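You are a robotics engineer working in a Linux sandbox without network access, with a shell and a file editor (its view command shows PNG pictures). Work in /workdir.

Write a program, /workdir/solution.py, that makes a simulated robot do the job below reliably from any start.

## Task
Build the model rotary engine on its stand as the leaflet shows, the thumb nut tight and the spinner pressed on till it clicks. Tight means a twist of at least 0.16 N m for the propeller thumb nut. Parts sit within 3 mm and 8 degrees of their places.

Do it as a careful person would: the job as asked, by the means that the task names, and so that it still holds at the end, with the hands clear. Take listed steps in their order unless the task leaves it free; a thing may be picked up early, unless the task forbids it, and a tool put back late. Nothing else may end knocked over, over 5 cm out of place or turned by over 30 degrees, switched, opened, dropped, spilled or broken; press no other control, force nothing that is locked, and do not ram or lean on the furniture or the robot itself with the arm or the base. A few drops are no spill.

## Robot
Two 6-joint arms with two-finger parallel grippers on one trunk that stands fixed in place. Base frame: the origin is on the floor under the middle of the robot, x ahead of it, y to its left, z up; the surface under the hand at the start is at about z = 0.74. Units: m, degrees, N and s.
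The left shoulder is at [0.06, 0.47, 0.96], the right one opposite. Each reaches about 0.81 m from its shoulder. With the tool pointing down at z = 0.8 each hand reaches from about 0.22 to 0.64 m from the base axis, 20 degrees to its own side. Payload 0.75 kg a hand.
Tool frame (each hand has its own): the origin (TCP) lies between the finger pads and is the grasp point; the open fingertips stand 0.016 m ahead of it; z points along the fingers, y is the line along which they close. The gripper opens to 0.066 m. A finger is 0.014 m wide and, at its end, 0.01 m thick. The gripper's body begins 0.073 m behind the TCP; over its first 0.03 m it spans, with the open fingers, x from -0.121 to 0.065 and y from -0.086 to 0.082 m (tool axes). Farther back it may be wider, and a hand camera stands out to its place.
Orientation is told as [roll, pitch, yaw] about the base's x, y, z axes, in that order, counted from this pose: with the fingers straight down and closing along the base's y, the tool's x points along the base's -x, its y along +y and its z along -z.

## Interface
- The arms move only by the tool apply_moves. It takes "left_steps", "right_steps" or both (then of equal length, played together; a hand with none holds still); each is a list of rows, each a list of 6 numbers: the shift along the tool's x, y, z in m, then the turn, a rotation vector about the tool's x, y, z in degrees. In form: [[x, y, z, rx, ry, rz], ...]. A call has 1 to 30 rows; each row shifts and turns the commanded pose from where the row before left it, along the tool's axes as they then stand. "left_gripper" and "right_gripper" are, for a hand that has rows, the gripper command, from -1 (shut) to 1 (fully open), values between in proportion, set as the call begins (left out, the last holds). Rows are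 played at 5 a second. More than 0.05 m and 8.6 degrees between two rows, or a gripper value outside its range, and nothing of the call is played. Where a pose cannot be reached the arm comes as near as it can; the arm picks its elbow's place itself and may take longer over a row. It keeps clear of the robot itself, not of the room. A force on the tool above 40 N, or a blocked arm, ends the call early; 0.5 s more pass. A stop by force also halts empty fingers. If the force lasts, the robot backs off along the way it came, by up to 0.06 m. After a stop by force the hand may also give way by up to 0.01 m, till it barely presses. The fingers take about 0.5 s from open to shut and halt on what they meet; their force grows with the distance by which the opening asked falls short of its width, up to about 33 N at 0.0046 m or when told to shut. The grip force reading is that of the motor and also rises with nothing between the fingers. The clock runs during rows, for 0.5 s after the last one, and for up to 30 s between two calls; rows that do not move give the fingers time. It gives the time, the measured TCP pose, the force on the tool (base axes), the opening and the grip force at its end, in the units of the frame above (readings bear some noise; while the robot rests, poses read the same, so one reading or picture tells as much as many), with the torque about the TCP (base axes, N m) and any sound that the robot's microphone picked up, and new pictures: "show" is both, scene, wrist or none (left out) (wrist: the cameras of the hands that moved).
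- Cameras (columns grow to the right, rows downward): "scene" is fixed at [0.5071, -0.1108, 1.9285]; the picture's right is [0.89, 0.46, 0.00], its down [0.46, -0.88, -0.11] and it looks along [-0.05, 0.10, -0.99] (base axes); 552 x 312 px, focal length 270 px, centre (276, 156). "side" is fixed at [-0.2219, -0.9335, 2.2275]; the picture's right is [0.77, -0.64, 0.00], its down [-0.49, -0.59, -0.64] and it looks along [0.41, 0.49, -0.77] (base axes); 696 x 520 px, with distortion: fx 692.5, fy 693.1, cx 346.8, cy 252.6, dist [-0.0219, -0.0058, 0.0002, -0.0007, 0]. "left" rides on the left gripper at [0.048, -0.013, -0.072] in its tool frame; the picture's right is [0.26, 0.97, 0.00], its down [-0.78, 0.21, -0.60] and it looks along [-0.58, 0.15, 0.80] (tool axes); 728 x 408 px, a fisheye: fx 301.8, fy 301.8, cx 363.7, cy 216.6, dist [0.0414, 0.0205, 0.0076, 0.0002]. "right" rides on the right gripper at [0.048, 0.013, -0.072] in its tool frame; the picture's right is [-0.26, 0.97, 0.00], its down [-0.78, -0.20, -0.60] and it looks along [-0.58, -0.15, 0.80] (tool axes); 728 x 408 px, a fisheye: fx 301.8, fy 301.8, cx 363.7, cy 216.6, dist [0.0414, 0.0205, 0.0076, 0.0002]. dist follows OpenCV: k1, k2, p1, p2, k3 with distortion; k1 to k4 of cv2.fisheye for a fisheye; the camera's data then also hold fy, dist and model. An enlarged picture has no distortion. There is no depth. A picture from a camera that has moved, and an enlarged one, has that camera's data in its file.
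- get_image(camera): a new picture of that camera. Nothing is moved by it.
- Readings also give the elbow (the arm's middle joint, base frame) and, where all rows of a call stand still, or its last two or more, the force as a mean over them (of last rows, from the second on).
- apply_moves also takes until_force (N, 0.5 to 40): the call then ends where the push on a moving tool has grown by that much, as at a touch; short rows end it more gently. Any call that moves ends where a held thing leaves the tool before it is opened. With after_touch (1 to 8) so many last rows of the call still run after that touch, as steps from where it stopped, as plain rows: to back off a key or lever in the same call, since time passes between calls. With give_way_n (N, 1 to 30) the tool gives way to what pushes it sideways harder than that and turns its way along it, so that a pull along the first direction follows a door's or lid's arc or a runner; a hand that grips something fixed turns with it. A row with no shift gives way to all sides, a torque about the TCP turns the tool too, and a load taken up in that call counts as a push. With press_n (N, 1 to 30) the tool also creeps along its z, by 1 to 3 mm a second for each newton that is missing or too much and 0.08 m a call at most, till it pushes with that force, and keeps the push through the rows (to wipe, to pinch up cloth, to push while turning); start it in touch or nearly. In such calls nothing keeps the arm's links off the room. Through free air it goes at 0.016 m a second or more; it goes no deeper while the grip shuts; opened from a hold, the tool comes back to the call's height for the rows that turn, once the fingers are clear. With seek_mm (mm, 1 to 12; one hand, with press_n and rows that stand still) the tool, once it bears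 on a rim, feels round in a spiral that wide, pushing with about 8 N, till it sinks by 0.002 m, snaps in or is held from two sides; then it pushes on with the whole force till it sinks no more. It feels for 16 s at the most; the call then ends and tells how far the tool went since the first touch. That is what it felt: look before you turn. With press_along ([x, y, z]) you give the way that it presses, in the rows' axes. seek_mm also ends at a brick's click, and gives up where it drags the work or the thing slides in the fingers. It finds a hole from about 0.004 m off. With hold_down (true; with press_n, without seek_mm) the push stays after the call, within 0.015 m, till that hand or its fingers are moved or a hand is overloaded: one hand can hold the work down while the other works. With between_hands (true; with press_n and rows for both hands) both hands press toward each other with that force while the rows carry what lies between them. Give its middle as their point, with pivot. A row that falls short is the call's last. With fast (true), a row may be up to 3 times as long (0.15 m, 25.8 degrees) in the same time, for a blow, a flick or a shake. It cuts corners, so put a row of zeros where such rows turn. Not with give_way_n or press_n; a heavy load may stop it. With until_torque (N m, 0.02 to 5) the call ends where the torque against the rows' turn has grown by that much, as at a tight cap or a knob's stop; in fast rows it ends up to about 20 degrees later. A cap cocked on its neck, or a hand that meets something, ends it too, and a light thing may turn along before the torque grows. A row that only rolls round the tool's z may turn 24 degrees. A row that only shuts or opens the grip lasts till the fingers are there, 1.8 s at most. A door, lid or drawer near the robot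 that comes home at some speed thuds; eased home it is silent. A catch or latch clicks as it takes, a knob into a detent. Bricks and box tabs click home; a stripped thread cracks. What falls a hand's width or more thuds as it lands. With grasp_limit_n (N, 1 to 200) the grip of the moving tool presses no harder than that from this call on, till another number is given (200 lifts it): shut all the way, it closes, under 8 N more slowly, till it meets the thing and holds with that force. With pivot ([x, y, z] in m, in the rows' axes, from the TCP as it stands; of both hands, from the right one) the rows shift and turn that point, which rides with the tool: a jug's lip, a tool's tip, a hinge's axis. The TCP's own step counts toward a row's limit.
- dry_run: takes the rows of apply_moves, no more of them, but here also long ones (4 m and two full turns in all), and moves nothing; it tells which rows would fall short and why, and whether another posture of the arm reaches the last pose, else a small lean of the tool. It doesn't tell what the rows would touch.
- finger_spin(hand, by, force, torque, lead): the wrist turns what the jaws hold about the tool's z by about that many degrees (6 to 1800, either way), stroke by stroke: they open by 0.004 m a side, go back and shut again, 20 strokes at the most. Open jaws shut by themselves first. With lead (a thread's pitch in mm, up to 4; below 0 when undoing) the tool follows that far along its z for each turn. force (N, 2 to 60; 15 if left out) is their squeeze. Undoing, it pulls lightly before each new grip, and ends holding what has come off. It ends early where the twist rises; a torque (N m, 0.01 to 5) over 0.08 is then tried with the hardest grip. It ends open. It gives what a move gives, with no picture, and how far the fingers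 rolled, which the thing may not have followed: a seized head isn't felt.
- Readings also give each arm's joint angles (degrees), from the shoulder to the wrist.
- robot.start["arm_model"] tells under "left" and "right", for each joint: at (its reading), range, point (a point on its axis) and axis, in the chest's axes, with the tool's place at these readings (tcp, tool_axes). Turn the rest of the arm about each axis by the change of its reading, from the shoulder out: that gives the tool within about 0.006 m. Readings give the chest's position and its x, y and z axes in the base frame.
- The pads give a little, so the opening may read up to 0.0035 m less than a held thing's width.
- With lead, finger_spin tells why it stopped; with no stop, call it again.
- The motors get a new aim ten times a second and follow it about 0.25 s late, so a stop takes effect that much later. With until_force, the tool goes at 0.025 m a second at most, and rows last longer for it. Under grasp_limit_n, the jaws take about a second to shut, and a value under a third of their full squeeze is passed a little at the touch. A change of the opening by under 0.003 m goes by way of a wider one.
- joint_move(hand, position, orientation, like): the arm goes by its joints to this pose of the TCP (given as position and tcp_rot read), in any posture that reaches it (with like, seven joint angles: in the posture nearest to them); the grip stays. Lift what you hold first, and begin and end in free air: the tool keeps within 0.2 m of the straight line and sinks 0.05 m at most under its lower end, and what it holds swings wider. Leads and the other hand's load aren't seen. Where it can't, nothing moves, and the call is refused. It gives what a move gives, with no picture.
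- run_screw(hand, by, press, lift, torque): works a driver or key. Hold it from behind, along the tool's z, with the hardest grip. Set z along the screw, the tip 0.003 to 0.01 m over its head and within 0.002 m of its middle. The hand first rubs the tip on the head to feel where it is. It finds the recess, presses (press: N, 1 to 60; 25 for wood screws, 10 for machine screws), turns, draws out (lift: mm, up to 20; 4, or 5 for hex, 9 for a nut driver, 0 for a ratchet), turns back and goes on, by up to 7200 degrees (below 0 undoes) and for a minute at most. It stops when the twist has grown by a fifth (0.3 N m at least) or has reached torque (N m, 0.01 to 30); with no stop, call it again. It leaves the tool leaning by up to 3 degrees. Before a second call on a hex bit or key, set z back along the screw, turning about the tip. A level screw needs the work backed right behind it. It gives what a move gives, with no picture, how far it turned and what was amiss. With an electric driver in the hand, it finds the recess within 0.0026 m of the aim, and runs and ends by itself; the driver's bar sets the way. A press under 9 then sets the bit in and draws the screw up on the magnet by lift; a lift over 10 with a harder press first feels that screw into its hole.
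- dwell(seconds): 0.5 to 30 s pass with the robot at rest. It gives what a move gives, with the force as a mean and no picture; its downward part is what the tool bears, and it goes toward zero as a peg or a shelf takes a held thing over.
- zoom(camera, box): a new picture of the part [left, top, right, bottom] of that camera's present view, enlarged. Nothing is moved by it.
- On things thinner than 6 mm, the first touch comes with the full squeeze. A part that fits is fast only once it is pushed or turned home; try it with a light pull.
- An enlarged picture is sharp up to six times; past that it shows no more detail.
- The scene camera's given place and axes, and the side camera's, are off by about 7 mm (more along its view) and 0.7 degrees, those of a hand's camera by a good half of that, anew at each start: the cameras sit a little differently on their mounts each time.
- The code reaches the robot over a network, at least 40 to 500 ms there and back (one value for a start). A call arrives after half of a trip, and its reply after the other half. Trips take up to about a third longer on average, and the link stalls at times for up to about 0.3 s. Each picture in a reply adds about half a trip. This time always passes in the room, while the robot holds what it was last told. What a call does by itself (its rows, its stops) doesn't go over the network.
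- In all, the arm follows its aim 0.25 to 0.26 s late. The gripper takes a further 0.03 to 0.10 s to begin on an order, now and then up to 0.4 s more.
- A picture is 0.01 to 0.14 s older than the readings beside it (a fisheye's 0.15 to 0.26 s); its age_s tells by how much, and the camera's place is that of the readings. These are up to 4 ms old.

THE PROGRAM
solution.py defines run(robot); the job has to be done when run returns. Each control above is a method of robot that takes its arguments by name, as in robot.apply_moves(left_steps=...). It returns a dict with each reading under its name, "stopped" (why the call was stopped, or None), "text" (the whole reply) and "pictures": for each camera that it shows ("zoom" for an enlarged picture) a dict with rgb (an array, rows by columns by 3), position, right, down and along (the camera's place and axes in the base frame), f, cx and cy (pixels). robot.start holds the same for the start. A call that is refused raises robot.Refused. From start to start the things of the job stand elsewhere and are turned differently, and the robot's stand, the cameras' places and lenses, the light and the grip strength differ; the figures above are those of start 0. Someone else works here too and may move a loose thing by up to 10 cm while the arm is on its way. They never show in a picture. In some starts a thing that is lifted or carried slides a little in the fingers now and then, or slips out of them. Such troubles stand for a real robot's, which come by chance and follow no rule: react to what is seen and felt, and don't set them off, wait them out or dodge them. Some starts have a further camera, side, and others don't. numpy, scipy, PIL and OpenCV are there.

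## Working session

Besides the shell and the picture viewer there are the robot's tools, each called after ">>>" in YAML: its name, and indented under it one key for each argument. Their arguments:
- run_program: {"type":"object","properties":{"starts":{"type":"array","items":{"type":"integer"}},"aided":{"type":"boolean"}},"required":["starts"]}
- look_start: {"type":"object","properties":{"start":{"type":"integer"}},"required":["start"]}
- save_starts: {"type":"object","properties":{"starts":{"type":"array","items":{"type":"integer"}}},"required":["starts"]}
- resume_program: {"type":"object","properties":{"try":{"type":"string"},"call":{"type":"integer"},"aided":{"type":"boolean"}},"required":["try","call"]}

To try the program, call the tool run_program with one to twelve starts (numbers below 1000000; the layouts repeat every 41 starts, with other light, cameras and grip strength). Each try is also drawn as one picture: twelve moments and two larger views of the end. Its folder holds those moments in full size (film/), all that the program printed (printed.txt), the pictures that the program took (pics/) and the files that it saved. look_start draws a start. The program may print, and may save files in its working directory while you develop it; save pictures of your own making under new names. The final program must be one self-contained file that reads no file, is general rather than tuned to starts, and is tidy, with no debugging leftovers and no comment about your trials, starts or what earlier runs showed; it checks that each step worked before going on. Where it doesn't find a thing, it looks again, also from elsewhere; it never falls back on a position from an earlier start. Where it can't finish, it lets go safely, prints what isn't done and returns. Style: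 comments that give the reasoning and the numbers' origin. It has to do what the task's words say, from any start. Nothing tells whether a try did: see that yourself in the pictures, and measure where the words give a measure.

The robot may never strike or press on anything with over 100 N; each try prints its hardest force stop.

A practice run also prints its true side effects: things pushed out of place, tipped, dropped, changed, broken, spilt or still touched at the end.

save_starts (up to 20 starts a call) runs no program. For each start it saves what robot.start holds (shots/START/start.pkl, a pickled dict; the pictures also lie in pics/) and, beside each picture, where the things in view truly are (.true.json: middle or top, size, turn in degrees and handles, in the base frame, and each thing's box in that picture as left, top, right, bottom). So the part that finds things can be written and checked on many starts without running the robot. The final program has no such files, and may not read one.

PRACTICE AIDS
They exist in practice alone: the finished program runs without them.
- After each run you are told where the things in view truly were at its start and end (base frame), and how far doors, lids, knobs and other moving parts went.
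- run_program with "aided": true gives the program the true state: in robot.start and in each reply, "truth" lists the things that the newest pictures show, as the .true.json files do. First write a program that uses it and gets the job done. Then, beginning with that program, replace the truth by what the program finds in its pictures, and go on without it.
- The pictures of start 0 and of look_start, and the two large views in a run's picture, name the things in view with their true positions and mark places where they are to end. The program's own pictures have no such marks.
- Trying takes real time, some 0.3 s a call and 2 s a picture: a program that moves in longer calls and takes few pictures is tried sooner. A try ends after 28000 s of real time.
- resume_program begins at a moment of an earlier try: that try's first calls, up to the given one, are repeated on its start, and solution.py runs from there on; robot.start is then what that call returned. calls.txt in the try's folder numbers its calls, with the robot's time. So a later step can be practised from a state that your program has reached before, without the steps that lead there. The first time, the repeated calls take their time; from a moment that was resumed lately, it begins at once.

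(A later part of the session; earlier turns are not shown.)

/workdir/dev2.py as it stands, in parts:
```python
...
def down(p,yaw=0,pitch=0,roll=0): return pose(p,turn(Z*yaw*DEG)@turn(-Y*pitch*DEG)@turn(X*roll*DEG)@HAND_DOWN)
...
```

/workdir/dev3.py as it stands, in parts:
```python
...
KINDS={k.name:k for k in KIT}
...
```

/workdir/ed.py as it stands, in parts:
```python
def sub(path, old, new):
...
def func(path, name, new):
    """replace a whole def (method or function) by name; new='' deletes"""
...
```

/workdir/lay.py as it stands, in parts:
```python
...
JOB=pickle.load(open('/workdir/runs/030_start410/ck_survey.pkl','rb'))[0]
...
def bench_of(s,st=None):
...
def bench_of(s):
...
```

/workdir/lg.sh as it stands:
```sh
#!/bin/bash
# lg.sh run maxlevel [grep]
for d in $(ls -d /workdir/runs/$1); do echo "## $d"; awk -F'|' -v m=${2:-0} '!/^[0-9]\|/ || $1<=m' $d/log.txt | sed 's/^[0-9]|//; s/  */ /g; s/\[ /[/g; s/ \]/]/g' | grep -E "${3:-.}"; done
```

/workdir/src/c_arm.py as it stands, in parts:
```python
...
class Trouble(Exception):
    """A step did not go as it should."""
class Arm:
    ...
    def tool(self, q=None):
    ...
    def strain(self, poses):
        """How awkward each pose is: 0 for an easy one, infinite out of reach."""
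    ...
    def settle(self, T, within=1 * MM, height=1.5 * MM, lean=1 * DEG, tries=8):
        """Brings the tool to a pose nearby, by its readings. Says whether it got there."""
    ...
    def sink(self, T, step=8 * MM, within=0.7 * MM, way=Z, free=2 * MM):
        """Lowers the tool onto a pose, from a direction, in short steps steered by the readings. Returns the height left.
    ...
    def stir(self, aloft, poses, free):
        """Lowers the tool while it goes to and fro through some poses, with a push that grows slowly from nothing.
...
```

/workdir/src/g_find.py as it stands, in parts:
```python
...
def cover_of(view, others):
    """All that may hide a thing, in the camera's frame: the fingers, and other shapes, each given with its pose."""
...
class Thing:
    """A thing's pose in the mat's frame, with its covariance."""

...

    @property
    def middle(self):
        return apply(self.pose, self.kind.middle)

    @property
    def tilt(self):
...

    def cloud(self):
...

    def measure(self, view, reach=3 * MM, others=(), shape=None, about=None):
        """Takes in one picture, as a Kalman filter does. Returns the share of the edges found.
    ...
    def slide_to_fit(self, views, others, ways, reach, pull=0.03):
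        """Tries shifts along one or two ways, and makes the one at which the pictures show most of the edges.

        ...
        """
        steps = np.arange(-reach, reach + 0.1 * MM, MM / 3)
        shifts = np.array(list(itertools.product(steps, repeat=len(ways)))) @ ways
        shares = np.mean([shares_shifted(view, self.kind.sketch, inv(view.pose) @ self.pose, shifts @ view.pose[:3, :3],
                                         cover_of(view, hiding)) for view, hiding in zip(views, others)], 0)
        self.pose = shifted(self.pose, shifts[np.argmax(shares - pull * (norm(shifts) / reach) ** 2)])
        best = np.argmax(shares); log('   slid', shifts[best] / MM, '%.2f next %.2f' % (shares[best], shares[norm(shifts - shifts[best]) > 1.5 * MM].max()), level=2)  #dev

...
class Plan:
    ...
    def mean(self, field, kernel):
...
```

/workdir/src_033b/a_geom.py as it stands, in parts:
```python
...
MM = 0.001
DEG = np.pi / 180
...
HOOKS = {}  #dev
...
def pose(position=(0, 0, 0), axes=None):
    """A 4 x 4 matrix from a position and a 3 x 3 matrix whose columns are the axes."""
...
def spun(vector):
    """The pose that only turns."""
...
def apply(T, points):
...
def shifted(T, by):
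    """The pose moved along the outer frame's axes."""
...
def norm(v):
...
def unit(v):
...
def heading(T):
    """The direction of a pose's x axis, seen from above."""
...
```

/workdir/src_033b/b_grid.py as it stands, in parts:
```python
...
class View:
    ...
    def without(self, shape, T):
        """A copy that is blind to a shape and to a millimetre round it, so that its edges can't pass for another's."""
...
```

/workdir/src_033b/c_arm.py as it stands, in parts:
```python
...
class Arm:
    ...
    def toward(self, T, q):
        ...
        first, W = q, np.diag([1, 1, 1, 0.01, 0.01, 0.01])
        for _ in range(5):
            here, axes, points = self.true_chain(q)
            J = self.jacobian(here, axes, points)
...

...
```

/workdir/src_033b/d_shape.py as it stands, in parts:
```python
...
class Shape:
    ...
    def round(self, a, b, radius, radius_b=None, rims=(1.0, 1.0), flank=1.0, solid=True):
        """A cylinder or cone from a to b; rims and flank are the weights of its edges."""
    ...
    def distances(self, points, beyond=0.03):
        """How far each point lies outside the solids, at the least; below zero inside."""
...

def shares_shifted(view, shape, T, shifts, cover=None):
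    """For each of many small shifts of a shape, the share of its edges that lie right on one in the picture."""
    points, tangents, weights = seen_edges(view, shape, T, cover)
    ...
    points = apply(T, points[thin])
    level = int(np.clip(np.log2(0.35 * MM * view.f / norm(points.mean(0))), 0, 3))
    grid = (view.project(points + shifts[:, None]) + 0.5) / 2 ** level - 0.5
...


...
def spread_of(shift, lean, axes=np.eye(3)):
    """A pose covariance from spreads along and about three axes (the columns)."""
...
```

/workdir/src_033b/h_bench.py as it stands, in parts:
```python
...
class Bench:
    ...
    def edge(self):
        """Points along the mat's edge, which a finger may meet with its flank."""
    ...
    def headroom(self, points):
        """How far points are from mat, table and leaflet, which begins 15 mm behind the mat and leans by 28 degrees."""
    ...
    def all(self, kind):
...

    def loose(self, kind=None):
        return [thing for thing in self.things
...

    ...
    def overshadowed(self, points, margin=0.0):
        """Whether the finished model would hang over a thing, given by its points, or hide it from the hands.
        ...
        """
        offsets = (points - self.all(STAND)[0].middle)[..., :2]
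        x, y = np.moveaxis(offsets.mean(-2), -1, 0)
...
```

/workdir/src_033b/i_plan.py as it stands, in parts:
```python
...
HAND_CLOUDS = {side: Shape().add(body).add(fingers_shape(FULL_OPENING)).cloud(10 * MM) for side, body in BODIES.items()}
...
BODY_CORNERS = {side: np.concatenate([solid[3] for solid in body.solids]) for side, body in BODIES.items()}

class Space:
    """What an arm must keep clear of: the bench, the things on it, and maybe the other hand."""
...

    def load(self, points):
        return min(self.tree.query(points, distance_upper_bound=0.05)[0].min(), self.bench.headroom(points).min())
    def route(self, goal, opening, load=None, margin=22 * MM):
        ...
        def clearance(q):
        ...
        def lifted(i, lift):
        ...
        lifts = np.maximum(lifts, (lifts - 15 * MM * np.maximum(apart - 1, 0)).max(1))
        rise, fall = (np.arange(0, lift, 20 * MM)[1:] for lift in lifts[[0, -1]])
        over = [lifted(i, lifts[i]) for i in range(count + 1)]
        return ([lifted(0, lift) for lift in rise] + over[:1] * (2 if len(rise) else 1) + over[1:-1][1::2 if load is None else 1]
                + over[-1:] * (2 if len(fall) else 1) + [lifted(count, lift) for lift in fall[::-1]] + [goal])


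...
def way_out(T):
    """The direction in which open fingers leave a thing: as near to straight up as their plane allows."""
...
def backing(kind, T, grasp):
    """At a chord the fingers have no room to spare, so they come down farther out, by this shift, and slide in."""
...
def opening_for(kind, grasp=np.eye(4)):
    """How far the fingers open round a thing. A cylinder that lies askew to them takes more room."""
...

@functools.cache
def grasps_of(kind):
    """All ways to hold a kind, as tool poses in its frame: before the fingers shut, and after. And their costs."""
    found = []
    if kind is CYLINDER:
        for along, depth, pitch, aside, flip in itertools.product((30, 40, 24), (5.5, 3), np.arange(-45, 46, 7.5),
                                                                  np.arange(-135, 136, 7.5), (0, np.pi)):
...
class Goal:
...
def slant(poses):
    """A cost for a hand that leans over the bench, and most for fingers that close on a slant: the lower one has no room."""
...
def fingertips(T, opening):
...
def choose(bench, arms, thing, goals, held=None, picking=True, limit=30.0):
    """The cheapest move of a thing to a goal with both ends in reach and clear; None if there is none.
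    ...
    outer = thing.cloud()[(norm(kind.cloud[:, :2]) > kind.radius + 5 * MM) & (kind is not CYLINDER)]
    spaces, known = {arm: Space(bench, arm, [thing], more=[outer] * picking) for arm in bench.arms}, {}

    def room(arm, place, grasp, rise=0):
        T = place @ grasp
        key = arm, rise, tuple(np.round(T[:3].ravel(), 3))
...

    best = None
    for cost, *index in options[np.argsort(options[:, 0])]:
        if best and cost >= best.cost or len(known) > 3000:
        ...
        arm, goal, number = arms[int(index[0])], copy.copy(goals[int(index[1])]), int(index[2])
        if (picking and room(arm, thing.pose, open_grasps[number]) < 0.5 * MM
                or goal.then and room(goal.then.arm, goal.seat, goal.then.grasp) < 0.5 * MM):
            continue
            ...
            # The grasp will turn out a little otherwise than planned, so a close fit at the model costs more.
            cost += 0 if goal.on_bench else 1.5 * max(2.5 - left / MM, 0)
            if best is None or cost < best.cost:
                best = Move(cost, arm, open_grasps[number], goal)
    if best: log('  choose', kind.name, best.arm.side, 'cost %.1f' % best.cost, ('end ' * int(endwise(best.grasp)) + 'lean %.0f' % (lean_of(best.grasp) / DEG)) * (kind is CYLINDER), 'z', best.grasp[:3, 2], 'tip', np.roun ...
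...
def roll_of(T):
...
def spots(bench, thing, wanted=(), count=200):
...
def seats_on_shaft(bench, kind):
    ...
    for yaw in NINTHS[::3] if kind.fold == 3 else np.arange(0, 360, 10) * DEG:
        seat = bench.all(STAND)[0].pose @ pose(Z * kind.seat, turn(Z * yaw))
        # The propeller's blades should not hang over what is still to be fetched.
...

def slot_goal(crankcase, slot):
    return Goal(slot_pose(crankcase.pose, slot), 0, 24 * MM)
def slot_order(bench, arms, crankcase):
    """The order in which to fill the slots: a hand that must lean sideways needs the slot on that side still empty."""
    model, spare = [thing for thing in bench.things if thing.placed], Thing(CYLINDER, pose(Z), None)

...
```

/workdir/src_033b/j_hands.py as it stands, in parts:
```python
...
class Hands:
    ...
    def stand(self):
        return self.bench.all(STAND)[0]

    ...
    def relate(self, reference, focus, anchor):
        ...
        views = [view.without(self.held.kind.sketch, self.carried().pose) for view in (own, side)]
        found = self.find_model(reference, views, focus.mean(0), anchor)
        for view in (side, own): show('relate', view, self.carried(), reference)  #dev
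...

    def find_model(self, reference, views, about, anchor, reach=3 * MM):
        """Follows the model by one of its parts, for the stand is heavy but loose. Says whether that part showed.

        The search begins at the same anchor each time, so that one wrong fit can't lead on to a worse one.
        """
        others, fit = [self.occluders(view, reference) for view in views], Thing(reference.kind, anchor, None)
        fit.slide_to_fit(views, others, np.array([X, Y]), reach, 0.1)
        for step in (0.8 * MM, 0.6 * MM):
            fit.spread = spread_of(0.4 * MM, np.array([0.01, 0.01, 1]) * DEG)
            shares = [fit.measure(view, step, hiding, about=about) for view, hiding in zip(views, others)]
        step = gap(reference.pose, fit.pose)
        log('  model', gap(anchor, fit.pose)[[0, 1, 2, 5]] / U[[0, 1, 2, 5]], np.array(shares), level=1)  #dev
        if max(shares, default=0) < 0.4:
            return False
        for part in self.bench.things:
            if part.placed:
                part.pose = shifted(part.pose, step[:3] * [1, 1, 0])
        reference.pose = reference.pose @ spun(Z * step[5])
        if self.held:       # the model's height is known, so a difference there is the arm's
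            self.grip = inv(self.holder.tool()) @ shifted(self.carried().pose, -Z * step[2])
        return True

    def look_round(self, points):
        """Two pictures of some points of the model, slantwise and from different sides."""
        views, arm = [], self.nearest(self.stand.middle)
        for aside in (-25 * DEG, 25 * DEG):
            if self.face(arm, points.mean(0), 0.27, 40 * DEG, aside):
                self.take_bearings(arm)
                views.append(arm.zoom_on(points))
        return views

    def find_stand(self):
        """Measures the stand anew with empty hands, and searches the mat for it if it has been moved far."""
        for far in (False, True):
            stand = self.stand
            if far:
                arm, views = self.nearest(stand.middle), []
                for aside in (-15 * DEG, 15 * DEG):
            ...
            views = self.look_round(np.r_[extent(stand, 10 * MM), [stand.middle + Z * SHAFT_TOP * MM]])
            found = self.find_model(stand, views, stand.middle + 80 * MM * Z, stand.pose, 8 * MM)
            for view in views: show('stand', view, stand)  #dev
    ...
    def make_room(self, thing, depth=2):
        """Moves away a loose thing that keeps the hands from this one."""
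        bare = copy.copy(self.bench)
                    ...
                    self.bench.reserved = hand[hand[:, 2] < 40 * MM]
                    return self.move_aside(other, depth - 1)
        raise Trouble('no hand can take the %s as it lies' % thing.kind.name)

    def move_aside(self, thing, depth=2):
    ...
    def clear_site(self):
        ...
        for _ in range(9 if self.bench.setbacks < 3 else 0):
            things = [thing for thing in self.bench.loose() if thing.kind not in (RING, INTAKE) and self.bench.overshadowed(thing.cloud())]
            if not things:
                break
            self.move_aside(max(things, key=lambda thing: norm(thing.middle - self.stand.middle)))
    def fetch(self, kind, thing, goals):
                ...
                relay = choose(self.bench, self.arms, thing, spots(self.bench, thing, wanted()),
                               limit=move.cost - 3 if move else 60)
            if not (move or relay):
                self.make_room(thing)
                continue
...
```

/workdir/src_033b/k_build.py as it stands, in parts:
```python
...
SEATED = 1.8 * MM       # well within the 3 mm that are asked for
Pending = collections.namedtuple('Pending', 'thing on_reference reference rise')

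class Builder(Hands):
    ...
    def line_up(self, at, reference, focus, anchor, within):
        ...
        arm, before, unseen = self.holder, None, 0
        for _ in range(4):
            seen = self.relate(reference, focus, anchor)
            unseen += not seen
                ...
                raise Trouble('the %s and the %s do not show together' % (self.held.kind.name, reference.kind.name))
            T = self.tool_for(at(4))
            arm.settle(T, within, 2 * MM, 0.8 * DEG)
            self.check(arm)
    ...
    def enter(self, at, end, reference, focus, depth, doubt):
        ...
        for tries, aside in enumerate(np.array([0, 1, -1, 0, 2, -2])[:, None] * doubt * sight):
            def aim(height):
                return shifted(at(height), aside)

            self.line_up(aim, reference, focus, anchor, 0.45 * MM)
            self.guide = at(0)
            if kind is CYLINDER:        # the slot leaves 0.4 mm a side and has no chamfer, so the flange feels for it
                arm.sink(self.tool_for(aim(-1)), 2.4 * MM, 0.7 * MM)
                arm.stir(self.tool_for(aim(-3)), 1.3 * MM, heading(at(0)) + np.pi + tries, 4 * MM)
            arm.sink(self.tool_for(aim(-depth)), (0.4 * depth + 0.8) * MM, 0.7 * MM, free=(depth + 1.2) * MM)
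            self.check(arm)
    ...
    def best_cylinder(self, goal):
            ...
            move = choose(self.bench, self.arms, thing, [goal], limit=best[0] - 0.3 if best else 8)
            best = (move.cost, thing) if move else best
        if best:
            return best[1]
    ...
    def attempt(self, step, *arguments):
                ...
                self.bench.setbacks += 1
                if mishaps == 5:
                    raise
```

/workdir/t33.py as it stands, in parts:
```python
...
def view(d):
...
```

```bash
cd /workdir; cat > p3.py <<'E'
from ed import *
# ---- obstacles, berth
s=open('src/i_plan.py').read()
a,b=s.index('class Space:'),s.index('    def load(self, points):')
s=s[:a]+'''class Obstacles:
    """Points that an arm must keep clear of."""

    def __init__(self, arm, points):
        self.arm, self.points, self.tree = arm, points, cKDTree(points)

    def hand(self, T, opening):
        """The hand's clearance. Body and forearm are known less exactly than the fingers and get a margin."""
        local = apply(inv(T), self.points)
        local = local[np.all(np.abs(local - [-0.03, 0, -0.1]) < [0.125, 0.11, 0.15], 1)]
        folded = np.c_[local[:, 0], np.abs(local[:, 1]) - opening / 2, local[:, 2]]
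        wrist = apply(T, -0.2 * Z)
        forearm = wrist + np.outer([0, 0.05, 0.1], unit(self.arm.shoulder + 0.25 * Z - wrist))
        return min(FINGER.distances(folded).min(initial=0.03), BODIES[self.arm.side].distances(local).min(initial=0.03) - 3 * MM,
                   self.tree.query(forearm)[0].min() - 0.045)

    def approach(self, T, opening, back, rise=0.0):
        """The hand's least clearance on its way to a grasp and away from it, as far as that matters."""
        least = norm((apply(T, BODY_CORNERS[self.arm.side]) - self.arm.shoulder)[:, :2]).min() - 0.11      # to the arm's own foot
        shifts = [0 * Z] + [back + up * MM * way_out(T) for up in (0, 12, 30) if up or back.any()]
        for by in shifts + [share * rise * Z for share in (1 / 3, 2 / 3, 1) if rise]:
            if least > -2 * MM:
                least = min(least, self.hand(shifted(T, by), opening))
        return least

    def squeeze(self, kind, place, grasp):
        """A cost for passing within 12 mm, as the soft arm strays by some millimetres on its way down."""
        least = self.approach(place @ grasp, opening_for(kind, grasp), backing(kind, place, grasp))
        return max(12 * MM - least, 0) / (1.5 * MM) + 10 * (least < 0)


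class Space(Obstacles):
    """All that an arm must keep clear of: the bench, the things on it, and maybe the other hand."""

    def __init__(self, bench, arm, without=(), other=None, more=()):
        clouds = [thing.cloud() for thing in bench.things if thing not in without] + [bench.edge(), *more]
        super().__init__(arm, np.concatenate(clouds + ([apply(other.tool(), HAND_CLOUDS[other.side])] if other else [])))
        self.bench = bench

    def hand(self, T, opening):
        return min(super().hand(T, opening), self.bench.headroom(fingertips(T, opening)).min(),
                   self.bench.headroom(apply(T, BODY_CORNERS[self.arm.side])).min() - 6 * MM)

'''+s[b:]
open('src/i_plan.py','w').write(s)
sub('i_plan',"""        rise, fall = (np.arange(0, lift, 20 * MM)[1:] for lift in lifts[[0, -1]])
        over = [lifted(i, lifts[i]) for i in range(count + 1)]
        return ([lifted(0, lift) for lift in rise] + over[:1] * (2 if len(rise) else 1) + over[1:-1][1::2 if load is None else 1]
                + over[-1:] * (2 if len(fall) else 1) + [lifted(count, lift) for lift in fall[::-1]] + [goal])
""","""        rise, fall = ([lifted(i, lift) for lift in np.arange(0, lifts[i], 20 * MM)[1:]] for i in (0, count))
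        if any(clearance(q) < min(needed[-1], 0) for q in fall):
            raise Trouble('there is no free way down for the %s hand' % arm.side)
        over = [lifted(i, lifts[i]) for i in range(count + 1)]
        return (rise + over[:1] * (2 if rise else 1) + over[1:-1][1::2 if load is None else 1]
                + over[-1:] * (2 if fall else 1) + fall[::-1] + [goal])
""")
sub('i_plan',"""    spaces, known = {arm: Space(bench, arm, [thing], more=[outer] * picking) for arm in bench.arms}, {}
""","""    spaces, known = {arm: Space(bench, arm, [thing], more=[outer] * picking) for arm in bench.arms}, {}
    built = np.concatenate([part.cloud() for part in bench.things if part.placed] + [-Z[None]])
    model, finished = ({arm: Obstacles(arm, points) for arm in arms} for points in (built, finished_model(bench)))
""")
sub('i_plan',"""            cost += 0 if goal.on_bench else 1.5 * max(2.5 - left / MM, 0)
""","""            cost += finished[arm].squeeze(kind, goal.pose, grasps[number]) if goal.on_bench else 1.5 * max(2.5 - left / MM, 0)
            cost += squeeze(arm, number) if picking and not thing.placed else 0
""")
sub('i_plan',"""    best = None
    for cost, *index in options""","""    @functools.cache
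    def squeeze(arm, number):
        return model[arm].squeeze(kind, thing.pose, open_grasps[number])

    best = None
    for cost, *index in options""")
sub('i_plan',"""        if (picking and room(arm, thing.pose, open_grasps[number]) < 0.5 * MM
                or goal.then""","""        cost += squeeze(arm, number) if picking and not thing.placed else 0
        if (best and cost >= best.cost or picking and room(arm, thing.pose, open_grasps[number]) < 0.5 * MM
                or goal.then""")
sub('i_plan',"""            cost += squeeze(arm, number) if picking and not thing.placed else 0
            if best is None""","""            if best is None""")
sub('i_plan',"""def slot_goal(crankcase, slot):""",'''def finished_model(bench):
    """Points on the model as it will stand, up to the push rods; the propeller is turned out of the way."""
    stand = bench.stand.pose
    seats = {kind: stand @ pose(Z * kind.seat) for kind in (INTAKE, CRANKCASE, PUSH_RODS)}
    parts = [(STAND, stand), *seats.items()] + [(CYLINDER, slot_pose(seats[CRANKCASE], slot)) for slot in range(9)]
    return np.concatenate([apply(T, kind.cloud[::2]) for kind, T in parts])


def shut_in(bench, arms, thing):
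    """Whether the finished model would leave the hands only much worse ways to take a thing than they have now."""
    bare = copy.copy(bench)
    bare.things = [bench.stand]
    open_grasps, _, costs = grasps_of(thing.kind)
    poses, first = thing.pose @ open_grasps, None
    spaces = [(Space(bare, arm), Obstacles(arm, finished_model(bench))) for arm in arms]
    costs = np.array([costs + arm.strain(poses) + slant(poses) for arm in arms])
    for a, number in zip(*np.unravel_index(np.argsort(costs, None)[:600], costs.shape)):
        grasp, cost, (now, later) = open_grasps[number], costs[a, number], spaces[a]
        if not np.isfinite(cost) or first is not None and cost > first + 5:
            break
        if now.approach(poses[number], opening_for(thing.kind, grasp), backing(thing.kind, thing.pose, grasp)) > 0.5 * MM:
            first = cost if first is None else first
            if cost + later.squeeze(thing.kind, thing.pose, grasp) < first + 5:
                return False
    return first is not None


def slot_goal(crankcase, slot):''')
sub('h_bench',"""    def loose(self, kind=None):""","""    @property
    def stand(self):
        return self.all(STAND)[0]

    def loose(self, kind=None):""")
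sub('h_bench',"self.all(STAND)[0].middle","self.stand.middle")
sub('i_plan',"bench.all(STAND)[0].pose @","bench.stand.pose @")
sub('j_hands',"        return self.bench.all(STAND)[0]","        return self.bench.stand")
sub('i_plan',"""    model, spare = [thing for thing in bench.things if thing.placed], Thing""","""    model, spare = [thing for thing in bench.things if thing.placed], Thing""")
sub('j_hands',"""            things = [thing for thing in self.bench.loose() if thing.kind not in (RING, INTAKE) and self.bench.overshadowed(thing.cloud())]
""","""            things = [thing for thing in self.bench.loose() if thing.kind not in (RING, INTAKE)
                      and (self.bench.overshadowed(thing.cloud()) or shut_in(self.bench, self.arms, thing))]
""")
sub('j_hands',"""                    return self.move_aside(other, depth - 1)
""","""                    return self.move_aside(other, depth - 1)
            return self.move_aside(thing, depth - 1)
""")
sub('j_hands','''"""Moves away a loose thing that keeps the hands from this one."""''','''"""Moves away a loose thing that keeps the hands from this one, or else this one itself."""''')
E
python3 p3.py; cat > t34.py <<'E'
from lay import *
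import sys
for s in range(int(sys.argv[1]),41,2):
    try: b=bench_of(s)
    except Exception as e: print(s,'ERR',e); continue
    t0=time.time(); o=[t for t in b.loose() if t.kind not in (RING,INTAKE)]
    a=[t for t in o if b.overshadowed(t.cloud())]; c=[t for t in o if t not in a and shut_in(b,JOB.arms,t)]
    print(s,len(a),[(t.kind.name[:12],*np.round((t.middle-b.stand.middle)[:2]/MM).astype(int).tolist()) for t in c],'%.1fs'%(time.time()-t0),flush=True)
E
(python3 t34.py 0 > o1.txt & python3 t34.py 1 > o2.txt; wait); cat o1.txt o2.txt | sort -n
```

```text
0 3 [] 3.8s
1 2 [] 3.4s
2 0 [('propeller', -117, 12)] 9.0s
3 0 [] 2.1s
4 0 [] 0.6s
5 1 [] 2.0s
6 2 [] 0.4s
7 0 [] 0.8s
8 0 [] 0.5s
9 0 [] 0.4s
10 0 [] 3.4s
11 0 [] 1.5s
12 1 [] 2.9s
13 0 [] 0.5s
14 0 [] 0.5s
15 1 [] 0.4s
16 1 [] 0.4s
17 0 [] 0.4s
18 0 [] 0.9s
19 2 [] 0.6s
20 1 [] 1.4s
21 0 [] 2.0s
22 0 [] 0.4s
23 0 [('cylinder', 124, 112)] 1.0s
24 0 [] 1.0s
25 0 [] 1.4s
26 0 [] 0.6s
27 0 [] 0.8s
28 0 [] 1.4s
29 1 [] 1.9s
30 2 [] 0.5s
31 0 [] 0.8s
32 0 [] 0.5s
33 0 [] 1.7s
34 0 [] 1.0s
35 2 [] 0.4s
36 1 [] 0.5s
37 0 [] 1.1s
38 1 [] 0.9s
39 0 [] 0.6s
40 ERR [Errno 2] No such file or directory: '/workdir/shots/40/pics/000_scene.true.json'
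```

```bash
cd /workdir; cat > t35.py <<'E'
from dev3 import *
HOOKS['log']=lambda *a,**k:None
def ck(run,name): return pickle.load(open(glob.glob('runs/'+run)[0]+'/ck_%s.pkl'%name,'rb'))[0]
def desc(m): return m and '%.1f %s z %s at %s roll %.0f'%(m.cost,m.arm.side,np.round(m.grasp[:3,2],2),np.round(m.goal.pose[:3,3]/MM),roll_of(m.goal.pose)/DEG)
if __name__=='__main__':
  for s in (492,493,494,496,497,503,506,509,511,514,531):
    job=ck('033*%d'%s,'survey'); b=job.bench; t0=time.time()
    o=[t for t in b.loose() if t.kind not in (RING,INTAKE)]
    a=[t for t in o if b.overshadowed(t.cloud())]; c=[t for t in o if t not in a and shut_in(b,job.arms,t)]
    print(s,len(a),[(t.kind.name[:12],*np.round((t.middle-b.stand.middle)[:2]/MM).astype(int).tolist()) for t in c],'%.1fs'%(time.time()-t0),flush=True)
    for t in a+c:
        t0=time.time(); m=choose(b,job.arms,t,spots(b,t)); print('    ',t.kind.name,np.round(t.middle/MM),desc(m),m and shut_in(b,job.arms,Thing(t.kind,m.goal.pose,None)),'%.1fs'%(time.time()-t0))
  job=ck('033*506','cylinder_3'); b=job.bench
  for t in b.loose(CYLINDER):
    t0=time.time(); print(np.round(t.middle/MM),desc(choose(b,job.arms,t,[slot_goal(b.all(CRANKCASE)[0],job.slots[3])])),'%.1fs'%(time.time()-t0))
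E
python3 t35.py;  ./lg.sh '033*503' 1 | grep -B3 -A3 'no hand' | cut -c1-150 | tail -22
```

```text
492 2 [] 2.7s
     cylinder [599.  27.  11.] None None 2.4s
     cylinder [600. 105.  11.] 5.4 left z [ 0.   -0.5  -0.87] at [411. 249.  10.] roll 45 False 3.9s
493 2 [] 3.3s
     cylinder [613.  34.  11.] 27.3 left z [ 0.5   0.5  -0.71] at [601. 279.  10.] roll 0 False 2.9s
     spinner [556. -79.   4.] 0.6 right z [ 0.3   0.17 -0.94] at [ 555. -105.    0.] roll 0 False 1.5s
494 0 [] 1.1s
496 1 [] 2.7s
     thumb nut [523.  14.   7.] 1.4 right z [ 0.32  0.38 -0.87] at [455.  15.   0.] roll 0 False 2.2s
497 2 [] 0.5s
     thumb nut [446. -11.   7.] 0.5 left z [ 0.26 -0.22 -0.94] at [435.  15.   0.] roll 0 False 3.3s
     spinner [ 525. -120.    4.] 0.2 right z [ 0.11  0.13 -0.98] at [ 535. -165.    0.] roll 0 False 1.9s
503 0 [] 2.1s
506 0 [] 0.7s
509 0 [] 0.5s
511 1 [('crankcase', 84, -132)] 1.4s
     cylinder [639. 282.  11.] 1.5 left z [ 0.    0.26 -0.97] at [555. 463.  10.] roll 0 False 2.4s
     crankcase [609.  48.  10.] 2.1 left z [-0.09 -0.49 -0.87] at [495. 475.   0.] roll 0 False 2.8s
514 0 [] 3.1s
531 0 [] 1.6s
[330. 408.  11.] None 1.8s
[481. 358.  11.] None 1.4s
[526. 223.  11.] None 0.1s
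[605. 210.  11.] None 1.0s
[452. 481.   2.] None 1.5s
[310. 313.  11.] None 1.8s
1176|1739 inspect cylinder [270.58 439.18 -0.98] z [-1. -0.02 -0.01] merit 0.81
1176|1739 choose cylinder left cost 2.1 end lean 98 z [0. 0.99 0.13] tip [27. 6. 1.] at [335. 447. 10.] roll -90 6
1176|1739 TROUBLE no hand can take the cylinder as it lies
1183|1758 bearings left True [0.02 -0. 0.02 0. -0. 0.] [0.22 0.03 0.16 0.04 -0.03 0.02]
1188|1765 bearings left True [-0. -0. 0.02 -0. 0. 0.] [0.02 -0.04 0.05 0.02 0.03 0.02]
1191|1767 model [-0.04 0.01 -0.21 -0.09] [0.65 0.64]
--
1199|1780 bearings left True [0.01 -0.01 0.01 -0. -0. 0.] [0.11 -0.09 0.11 -0.04 -0.02 0.04]
1201|1781 inspect cylinder [271.41 439.19 -2.22] z [-1. -0.02 -0.03] merit 0.82
1201|1781 choose cylinder left cost 4.6 lean 98 z [-0.26 0.96 0.13] tip [39. 3. 0.] at [311. 461. 10.] roll -90 105
1201|1781 TROUBLE no hand can take the cylinder as it lies
1208|1800 bearings left True [0.01 0. -0.01 0. -0. 0.] [0.21 0.07 0.19 0.07 -0.02 0.]
1213|1807 bearings left True [-0.02 0. -0. 0. 0. -0.] [-0.02 0.05 0.13 0.01 0.03 -0.01]
1216|1809 model [-0.02 0.08 -0.06 -0.14] [0.62 0.64]
--
1224|1822 bearings left True [0.01 -0.01 0.01 0. 0. 0.] [0.08 -0.1 0.19 -0.05 0.03 0.03]
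1226|1823 inspect cylinder [270.89 439.45 -1.39] z [-1. -0.02 -0.01] merit 0.81
1226|1823 choose cylinder left cost 4.7 end lean 98 z [0. 0.99 0.13] tip [27. 6. 1.] at [335. 447. 10.] roll -90 109
1226|1823 TROUBLE no hand can take the cylinder as it lies
1233|1845 bearings left True [0.01 -0.01 -0.01 0. -0.01 -0.] [0.1 0.04 0.12 0.04 -0.05 -0.03]
1238|1852 bearings left True [-0.03 0. 0.01 0.01 0. -0.] [0.07 0.1 0.22 0.02 0.04 -0.03]
1241|1854 model [0.16 -0.06 -0.23 0.11] [0.65 0.65]
```

```bash
cd /workdir; cat > p4.py <<'E'
from ed import *
sub('i_plan',"for arm in arms} for points in (built","for arm in bench.arms} for points in (built")
sub('i_plan',"""            if best is None or cost < best.cost:
                best = Move""","""            cost += model[goal.then.arm].squeeze(kind, goal.seat, goal.then.grasp) if goal.then else 0
            if best is None or cost < best.cost:
                best = Move""")
sub('j_hands',"""                               limit=move.cost - 3 if move else 60)
""","""                               limit=move.cost - 3 if move else 60)
                relay = None if move and relay and relay.cost > move.cost - 3 else relay
""")
sub('k_build',"""            best = (move.cost, thing) if move else best
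""","""            best = (move.cost, thing) if move and move.cost < (best[0] if best else 8) else best
""")
# ---- following the model
sub('g_find',"""        steps = np.arange(-reach, reach + 0.1 * MM, MM / 3)
        shifts = np.array(list(itertools.product(steps, repeat=len(ways)))) @ ways
        shares = np.mean([shares_shifted(view, self.kind.sketch, inv(view.pose) @ self.pose, shifts @ view.pose[:3, :3],
                                         cover_of(view, hiding)) for view, hiding in zip(views, others)], 0)
""","""        pitch = max(MM / 3, reach / 27)
        shifts = np.array(list(itertools.product(np.arange(-reach, reach + pitch / 3, pitch), repeat=len(ways)))) @ ways
        shares = np.mean([shares_shifted(view, self.kind.sketch, inv(view.pose) @ self.pose, shifts @ view.pose[:3, :3],
                                         pitch, cover_of(view, hiding)) for view, hiding in zip(views, others)], 0)
""")
sub('d_shape',"def shares_shifted(view, shape, T, shifts, cover=None):","def shares_shifted(view, shape, T, shifts, pitch, cover=None):")
sub('d_shape','''"""For each of many small shifts of a shape, the share''','''"""For each of many shifts of a shape, a pitch apart, the share''')
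sub('d_shape',"np.log2(0.35 * MM * view.f","np.log2(1.05 * pitch * view.f")
func('j_hands','find_model','''
    def find_model(self, reference, views, about, anchor, reach=3 * MM):
        """Follows the model by one of its parts, for the stand is heavy but loose. Says whether that part showed.

        The search begins at the same anchor each time, so that one wrong fit can't lead on to a worse one.
        It reaches farther only after a poor fit, and then has to do clearly better.
        """
        others = [self.occluders(view, reference) for view in views]

        def fitted(*reaches):
            trial = Thing(reference.kind, anchor, None)
            for distance in reaches:
                trial.slide_to_fit(views, others, np.array([X, Y]), distance, 0.1)
            for distance in (0.8 * MM, 0.6 * MM):
                trial.spread = spread_of(0.4 * MM, np.array([0.01, 0.01, 1]) * DEG)
                found = [trial.measure(view, distance, hiding, about=about) for view, hiding in zip(views, others)]
            return trial, found

        if not views:
            return False
        fit, shares = fitted(reach)
        if np.mean(shares) < 0.5:
            wide = fitted(3.5 * reach, 2 * MM)
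            fit, shares = wide if np.mean(wide[1]) > np.mean(shares) + 0.12 else (fit, shares)
        step, level = gap(reference.pose, fit.pose), reference.pose[2, 3] - 1 * MM
        log('  model', gap(anchor, fit.pose)[[0, 1, 2, 5]] / U[[0, 1, 2, 5]], np.array(shares), level=1)  #dev
        if max(shares) < 0.4:
            return False
        # The parts above turn with this one; it has some play on those below.
        turned = pose(reference.pose[:3, 3]) @ spun(Z * step[5]) @ pose(-reference.pose[:3, 3])
        for part in self.bench.things:
            if part.placed:
                part.pose = shifted(turned @ part.pose if part.pose[2, 3] > level else part.pose, step[:3] * [1, 1, 0])
        if self.held:       # the model's height is known, so a difference there is the arm's
            self.grip = inv(self.holder.tool()) @ shifted(self.carried().pose, -Z * step[2])
        return True
''')
sub('j_hands',"stand.middle + 80 * MM * Z, stand.pose, 8 * MM)","stand.middle + 80 * MM * Z, stand.pose, 9 * MM)")
sub('k_build',"""            T = self.tool_for(at(4))
            arm.settle(T, within""","""            if unseen == 1 and before is None:      # another look, before the hand goes nearer to what it hasn't seen
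                continue
            T = self.tool_for(at(4))
            arm.settle(T, within""")
sub('k_build',"""        for _ in range(4):
            seen = self.relate""","""        for _ in range(5):
            seen = self.relate""")
sub('k_build',"""            if unseen == 1 and before is None:""","""            if not seen and unseen == 1:""")
sub('k_build',"""            def aim(height):
                return shifted(at(height), aside)

            self.line_up(aim, reference, focus, anchor, 0.45 * MM)
            self.guide = at(0)
            if kind is CYLINDER:        # the slot leaves 0.4 mm a side and has no chamfer, so the flange feels for it
                arm.sink(self.tool_for(aim(-1)), 2.4 * MM, 0.7 * MM)
                arm.stir(self.tool_for(aim(-3)), 1.3 * MM, heading(at(0)) + np.pi + tries, 4 * MM)
            arm.sink(self.tool_for(aim(-depth)),""","""            def aim(height, outward=STAND_OFF * (kind is CYLINDER), sideways=0.0):
                return shifted(at(height) @ pose(np.array([outward, sideways, 0]) * MM), aside)

            self.line_up(aim, reference, focus, anchor, 0.45 * MM)
            self.guide = at(0)
            if kind is CYLINDER:
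                arm.sink(self.tool_for(aim(-1)), 2.4 * MM, 0.7 * MM)
                arm.stir(self.tool_for(aim(-3, 1.4 * STAND_OFF)),
                         [self.tool_for(aim(-3, outward, sideways * (-1) ** tries)) for outward, sideways in ZIGZAG], 4 * MM)
            arm.sink(self.tool_for(aim(-depth, 0)),""")
sub('k_build',"""Pending = collections""","""# A slot leaves 0.4 mm a side and has no chamfer, and a collar that lands on the crankcase tips the cylinder.
# So the flange comes down this many millimetres too far out, and feels its way in with the collar against the face.
STAND_OFF = 1.1
ZIGZAG = [(-0.6, 0), (-0.6, 1.2), (-0.6, -1.2), (0.3, 0), (-1.1, 0.6), (-0.3, -1.7), (-0.4, 1.7), (-1, -0.5)]       # outward, sideways
Pending = collections""")
sub('k_build',"if mishaps == 5:","if mishaps == 8:")
E
python3 p4.py; cat > t36.py <<'E'
from t35 import *
from t33 import view
job=ck('033*492','survey'); b=job.bench
t=[t for t in b.loose(CYLINDER) if t.middle[0]>.59 and t.middle[1]<.05][0]; o=[t for t in b.loose(CYLINDER) if t.middle[0]>.59 and t.middle[1]>.05][0]; b.things.remove(o)
t0=time.time(); print(desc(choose(b,job.arms,t,spots(b,t))),time.time()-t0)
HOOKS['log']=lambda *a,**k:print(*a)
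# wide model searches on logged views
def test(run,name,ix,ref,about,reach=3*MM,held=True):
    job=ck(run,name); L=pickle.load(open(glob.glob('runs/'+run)[0]+'/views.pkl','rb')); vs=[view(L[i]) for i in ix]
    for v in vs: job.arms[v.side=='left'].q=v.q; job.arms[v.side=='left'].opening=v.opening
    if held: n,T=L[ix[0]]['things'][0]; vs=[v.without(KINDS[n].sketch,T) for v in vs]
    r=job.bench.all(ref)[0]; t0=time.time(); print(run,ix,job.find_model(r,vs,job.on_axis(about),r.pose,reach),'%.1fs'%(time.time()-t0))
    return L
test('033*503','propeller_boss',(375,374),STAND,140); test('033*503','propeller',(421,420),STAND,140); test('033*496','mounting_ring',(63,62),STAND,140)
L=pickle.load(open(glob.glob('runs/033*496')[0]+'/views.pkl','rb')); ix=[i for i,d in enumerate(L) if d['tag']=='stand' and i>324][:2]
test('033*496','cylinder_8',ix,STAND,80,9*MM,False)
E
python3 t36.py
```

```text
None 4.597870826721191
   slid [-1.33  3.    0.  ] 0.34 next 0.34
   slid [-1.56  4.28  0.  ] 0.34 next 0.34
   slid [-0. -0.  0.] 0.35 next 0.34
  model [-0.84 -0.03 -0.33 -0.  ] [0.   0.31]
033*503 (375, 374) False 0.7s
   slid [ 0. -1.  0.] 0.28 next 0.26
   slid [-0.   -0.78  0.  ] 0.28 next 0.28
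   slid [-0. -0.  0.] 0.28 next 0.27
  model [-0.2  -0.71 -0.27 -0.01] [0.   0.31]
033*503 (421, 420) False 0.7s
   slid [ 0. -2.  0.] 0.24 next 0.24
   slid [-3.11  4.67  0.  ] 0.35 next 0.35
   slid [-0. -0.  0.] 0.75 next 0.73
  model [-3.29  4.75  0.    0.  ] [0.67 0.52]
033*496 (63, 62) True 0.5s
   slid [-8.33 -0.    0.  ] 0.26 next 0.22
   slid [-10.5  -23.33   0.  ] 0.62 next 0.60
   slid [-0.   -0.67  0.  ] 0.59 next 0.45
  model [-10.67 -23.76   0.57   2.31] [0.62 0.49]
033*496 [329, 330] True 2.4s
```

```bash
cd /workdir; sed -n 1,27p src/b_grid.py; cat > t37.py <<'E'
import sys; 
from t35 import *
job=ck('033*492','survey'); b=job.bench
t=[t for t in b.loose(CYLINDER) if t.middle[0]>.59 and t.middle[1]<.05][0]; o=[t for t in b.loose(CYLINDER) if t.middle[0]>.59 and t.middle[1]>.05][0]; b.things.remove(o)
og,g,c=grasps_of(CYLINDER); print(b.middle,b.leaflet,b.stand.pose[:3,3]/MM)
for arm in job.arms:
    st=c+arm.strain(t.pose@og)+slant(t.pose@og); sp=Space(b,arm,[t]); ix=np.argsort(st); ix=ix[np.isfinite(st[ix])]
    R=[(sp.approach(t.pose@og[i],opening_for(CYLINDER,og[i]),0*Z)/MM,i) for i in ix]
    print(arm.side,len(ix))
    for r,i in sorted(R)[::-1][:5]:
        T=t.pose@og[i]; op=opening_for(CYLINDER,og[i]); print('  ',i,'%.1f'%st[i],'room %.1f'%r,np.round(T[:3,2],2),np.round(T[:3,1],2),'obst %.1f'%(Obstacles.hand(sp,T,op)/MM),'tips %.1f'%(b.headroom(fingertips(T,op)).min()/MM),'body %.1f'%(b.headroom(apply(T,BODY_CORNERS[arm.side])).min()/MM))
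E
python3 t37.py; for r in 030_start410 031_start451; do grep -h -E "choose cyl|inspect cyl|TROUBLE|STEP" runs/$r/log.txt | cut -c1-150 | head -12; done
```

```text
from a_geom import *

# ---------------------------------------------------------------- enlarged pictures, and the mat's grid

GRID = 20 * MM          # pitch of the lines printed on the cutting mat


class View:
    """An enlarged picture: a pinhole camera without distortion."""

    def __init__(self, picture):
        self.rgb = picture['rgb']
        self.f, self.centre = picture['f'], np.array([picture['cx'], picture['cy']]) - 0.5
        self.size = np.array(self.rgb.shape[1::-1])
        self.read = camera_pose(picture)
        self.doubt = np.zeros((6, 6))       # how unsure its place is, where that matters
        self.blind = None                   # pixels that are not to be looked at
        self._lines = None

    def project(self, points):
        return points[..., :2] / np.maximum(points[..., 2:], 1e-3) * self.f + self.centre

    def rays(self, pixels):
        pixels = np.asarray(pixels, float)
        return np.concatenate([(pixels - self.centre) / self.f, np.ones_like(pixels[..., :1])], -1)

    def inside(self, pixels, margin=0):
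[0.47 0.02 0.  ] (np.float64(-0.19499999999999884), np.float64(0.26500000000000157)) [505.18  20.39  -0.07]
right 0
left 12
   5476 17.7 room -2.7 [ 0.39 -0.68 -0.62] [0.87 0.5  0.  ] obst -2.7 tips 3.0 body 14.1
   5478 16.4 room -5.3 [ 0.35 -0.61 -0.71] [0.87 0.5  0.  ] obst -5.3 tips 2.9 body 26.8
   5481 15.7 room -10.2 [ 0.3  -0.52 -0.8 ] [-0.87 -0.5   0.  ] obst -10.2 tips 3.0 body 18.8
   5480 15.9 room -11.7 [ 0.3  -0.52 -0.8 ] [0.87 0.5  0.  ] obst -11.7 tips 3.0 body 41.1
   5495 21.4 room -16.1 [ 0.5  -0.5  -0.71] [-0.71 -0.71  0.  ] obst -16.1 tips 2.9 body -4.0
0|42|72 STEP mounting ring
0|118|197 STEP intake pipe ring
0|195|308 STEP crankcase
0|280|412 STEP cylinder 1
2|280|412   choose cylinder left cost 6.2 lean -45 z [-0.5  -0.61 -0.61] tip [37. -3. -3.] at [527.  33.  66.] roll -0 94
2|280|412   choose cylinder left cost 6.2 lean -45 z [-0.5  -0.61 -0.61] tip [37. -3. -3.] at [527.  33.  66.] roll -0 94
2|280|412   choose cylinder left cost 1.6 lean 0 z [-0.5   0.   -0.87] tip [27.  0. -5.] at [514.  44.  66.] roll -0 1
2|280|412   choose cylinder left cost 1.6 lean 0 z [-0.5   0.   -0.87] tip [27.  0. -5.] at [514.  44.  66.] roll -0 1
2|280|412   choose cylinder left cost 0.0 lean 0 z [-0.13  0.   -0.99] tip [29.  0. -5.] at [497.  44.  66.] roll -0 1
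2|280|412   choose cylinder left cost 0.0 lean 0 z [-0.13  0.   -0.99] tip [29.  0. -5.] at [484.  33.  66.] roll -0 1
2|280|412   choose cylinder right cost 0.7 lean 0 z [-0.38  0.   -0.92] tip [28.  0. -5.] at [481.  16.  66.] roll 0 1
2|280|412   choose cylinder right cost 0.2 lean 0 z [-0.26  0.   -0.97] tip [29.  0. -5.] at [489.   1.  66.] roll 0 1
0|53|119  inspect cylinder [592.95  76.91  10.08] z [ 0. -0.  1.] merit 0.70
1|53|119   choose cylinder left cost 1.6 end lean -30 z [ 0.   -0.5  -0.87] tip [30. -3. -5.] at [595. 183.  10.] roll 45 2
1|70|144   choose cylinder left cost 2.3 end lean -29 z [ 0.01 -0.49 -0.87] tip [ 30. -10. -10.] at [581. 131.  14.] roll 0 28
0|95|183  inspect cylinder [597.43  53.87  10.32] z [-0. -0.  1.] merit 0.66
1|95|183   choose cylinder left cost 9.5 lean 15 z [ 0.61  0.21 -0.77] tip [26.  1. -2.] at [459. 229.  10.] roll 0 2
0|106|205 TROUBLE the fingers do not get down beside the cylinder
0|133|244  inspect cylinder [603.6   32.92   2.53] z [ 0.02 -0.17  0.99] merit 0.49
0|133|244 TROUBLE no hand can take the cylinder as it lies
0|158|289  inspect cylinder [598.43  41.72  11.78] z [ 0.01 -0.22  0.97] merit 0.53
0|158|289 TROUBLE no hand can take the cylinder as it lies
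0|183|329  inspect cylinder [337.63 296.03  10.19] z [-0.01 -0.    1.  ] merit 0.78
1|183|329   choose cylinder left cost 2.0 end lean -7 z [ 0.   -0.13 -0.99] tip [30. -1. -6.] at [321. 291.  10.] roll 45 2
```

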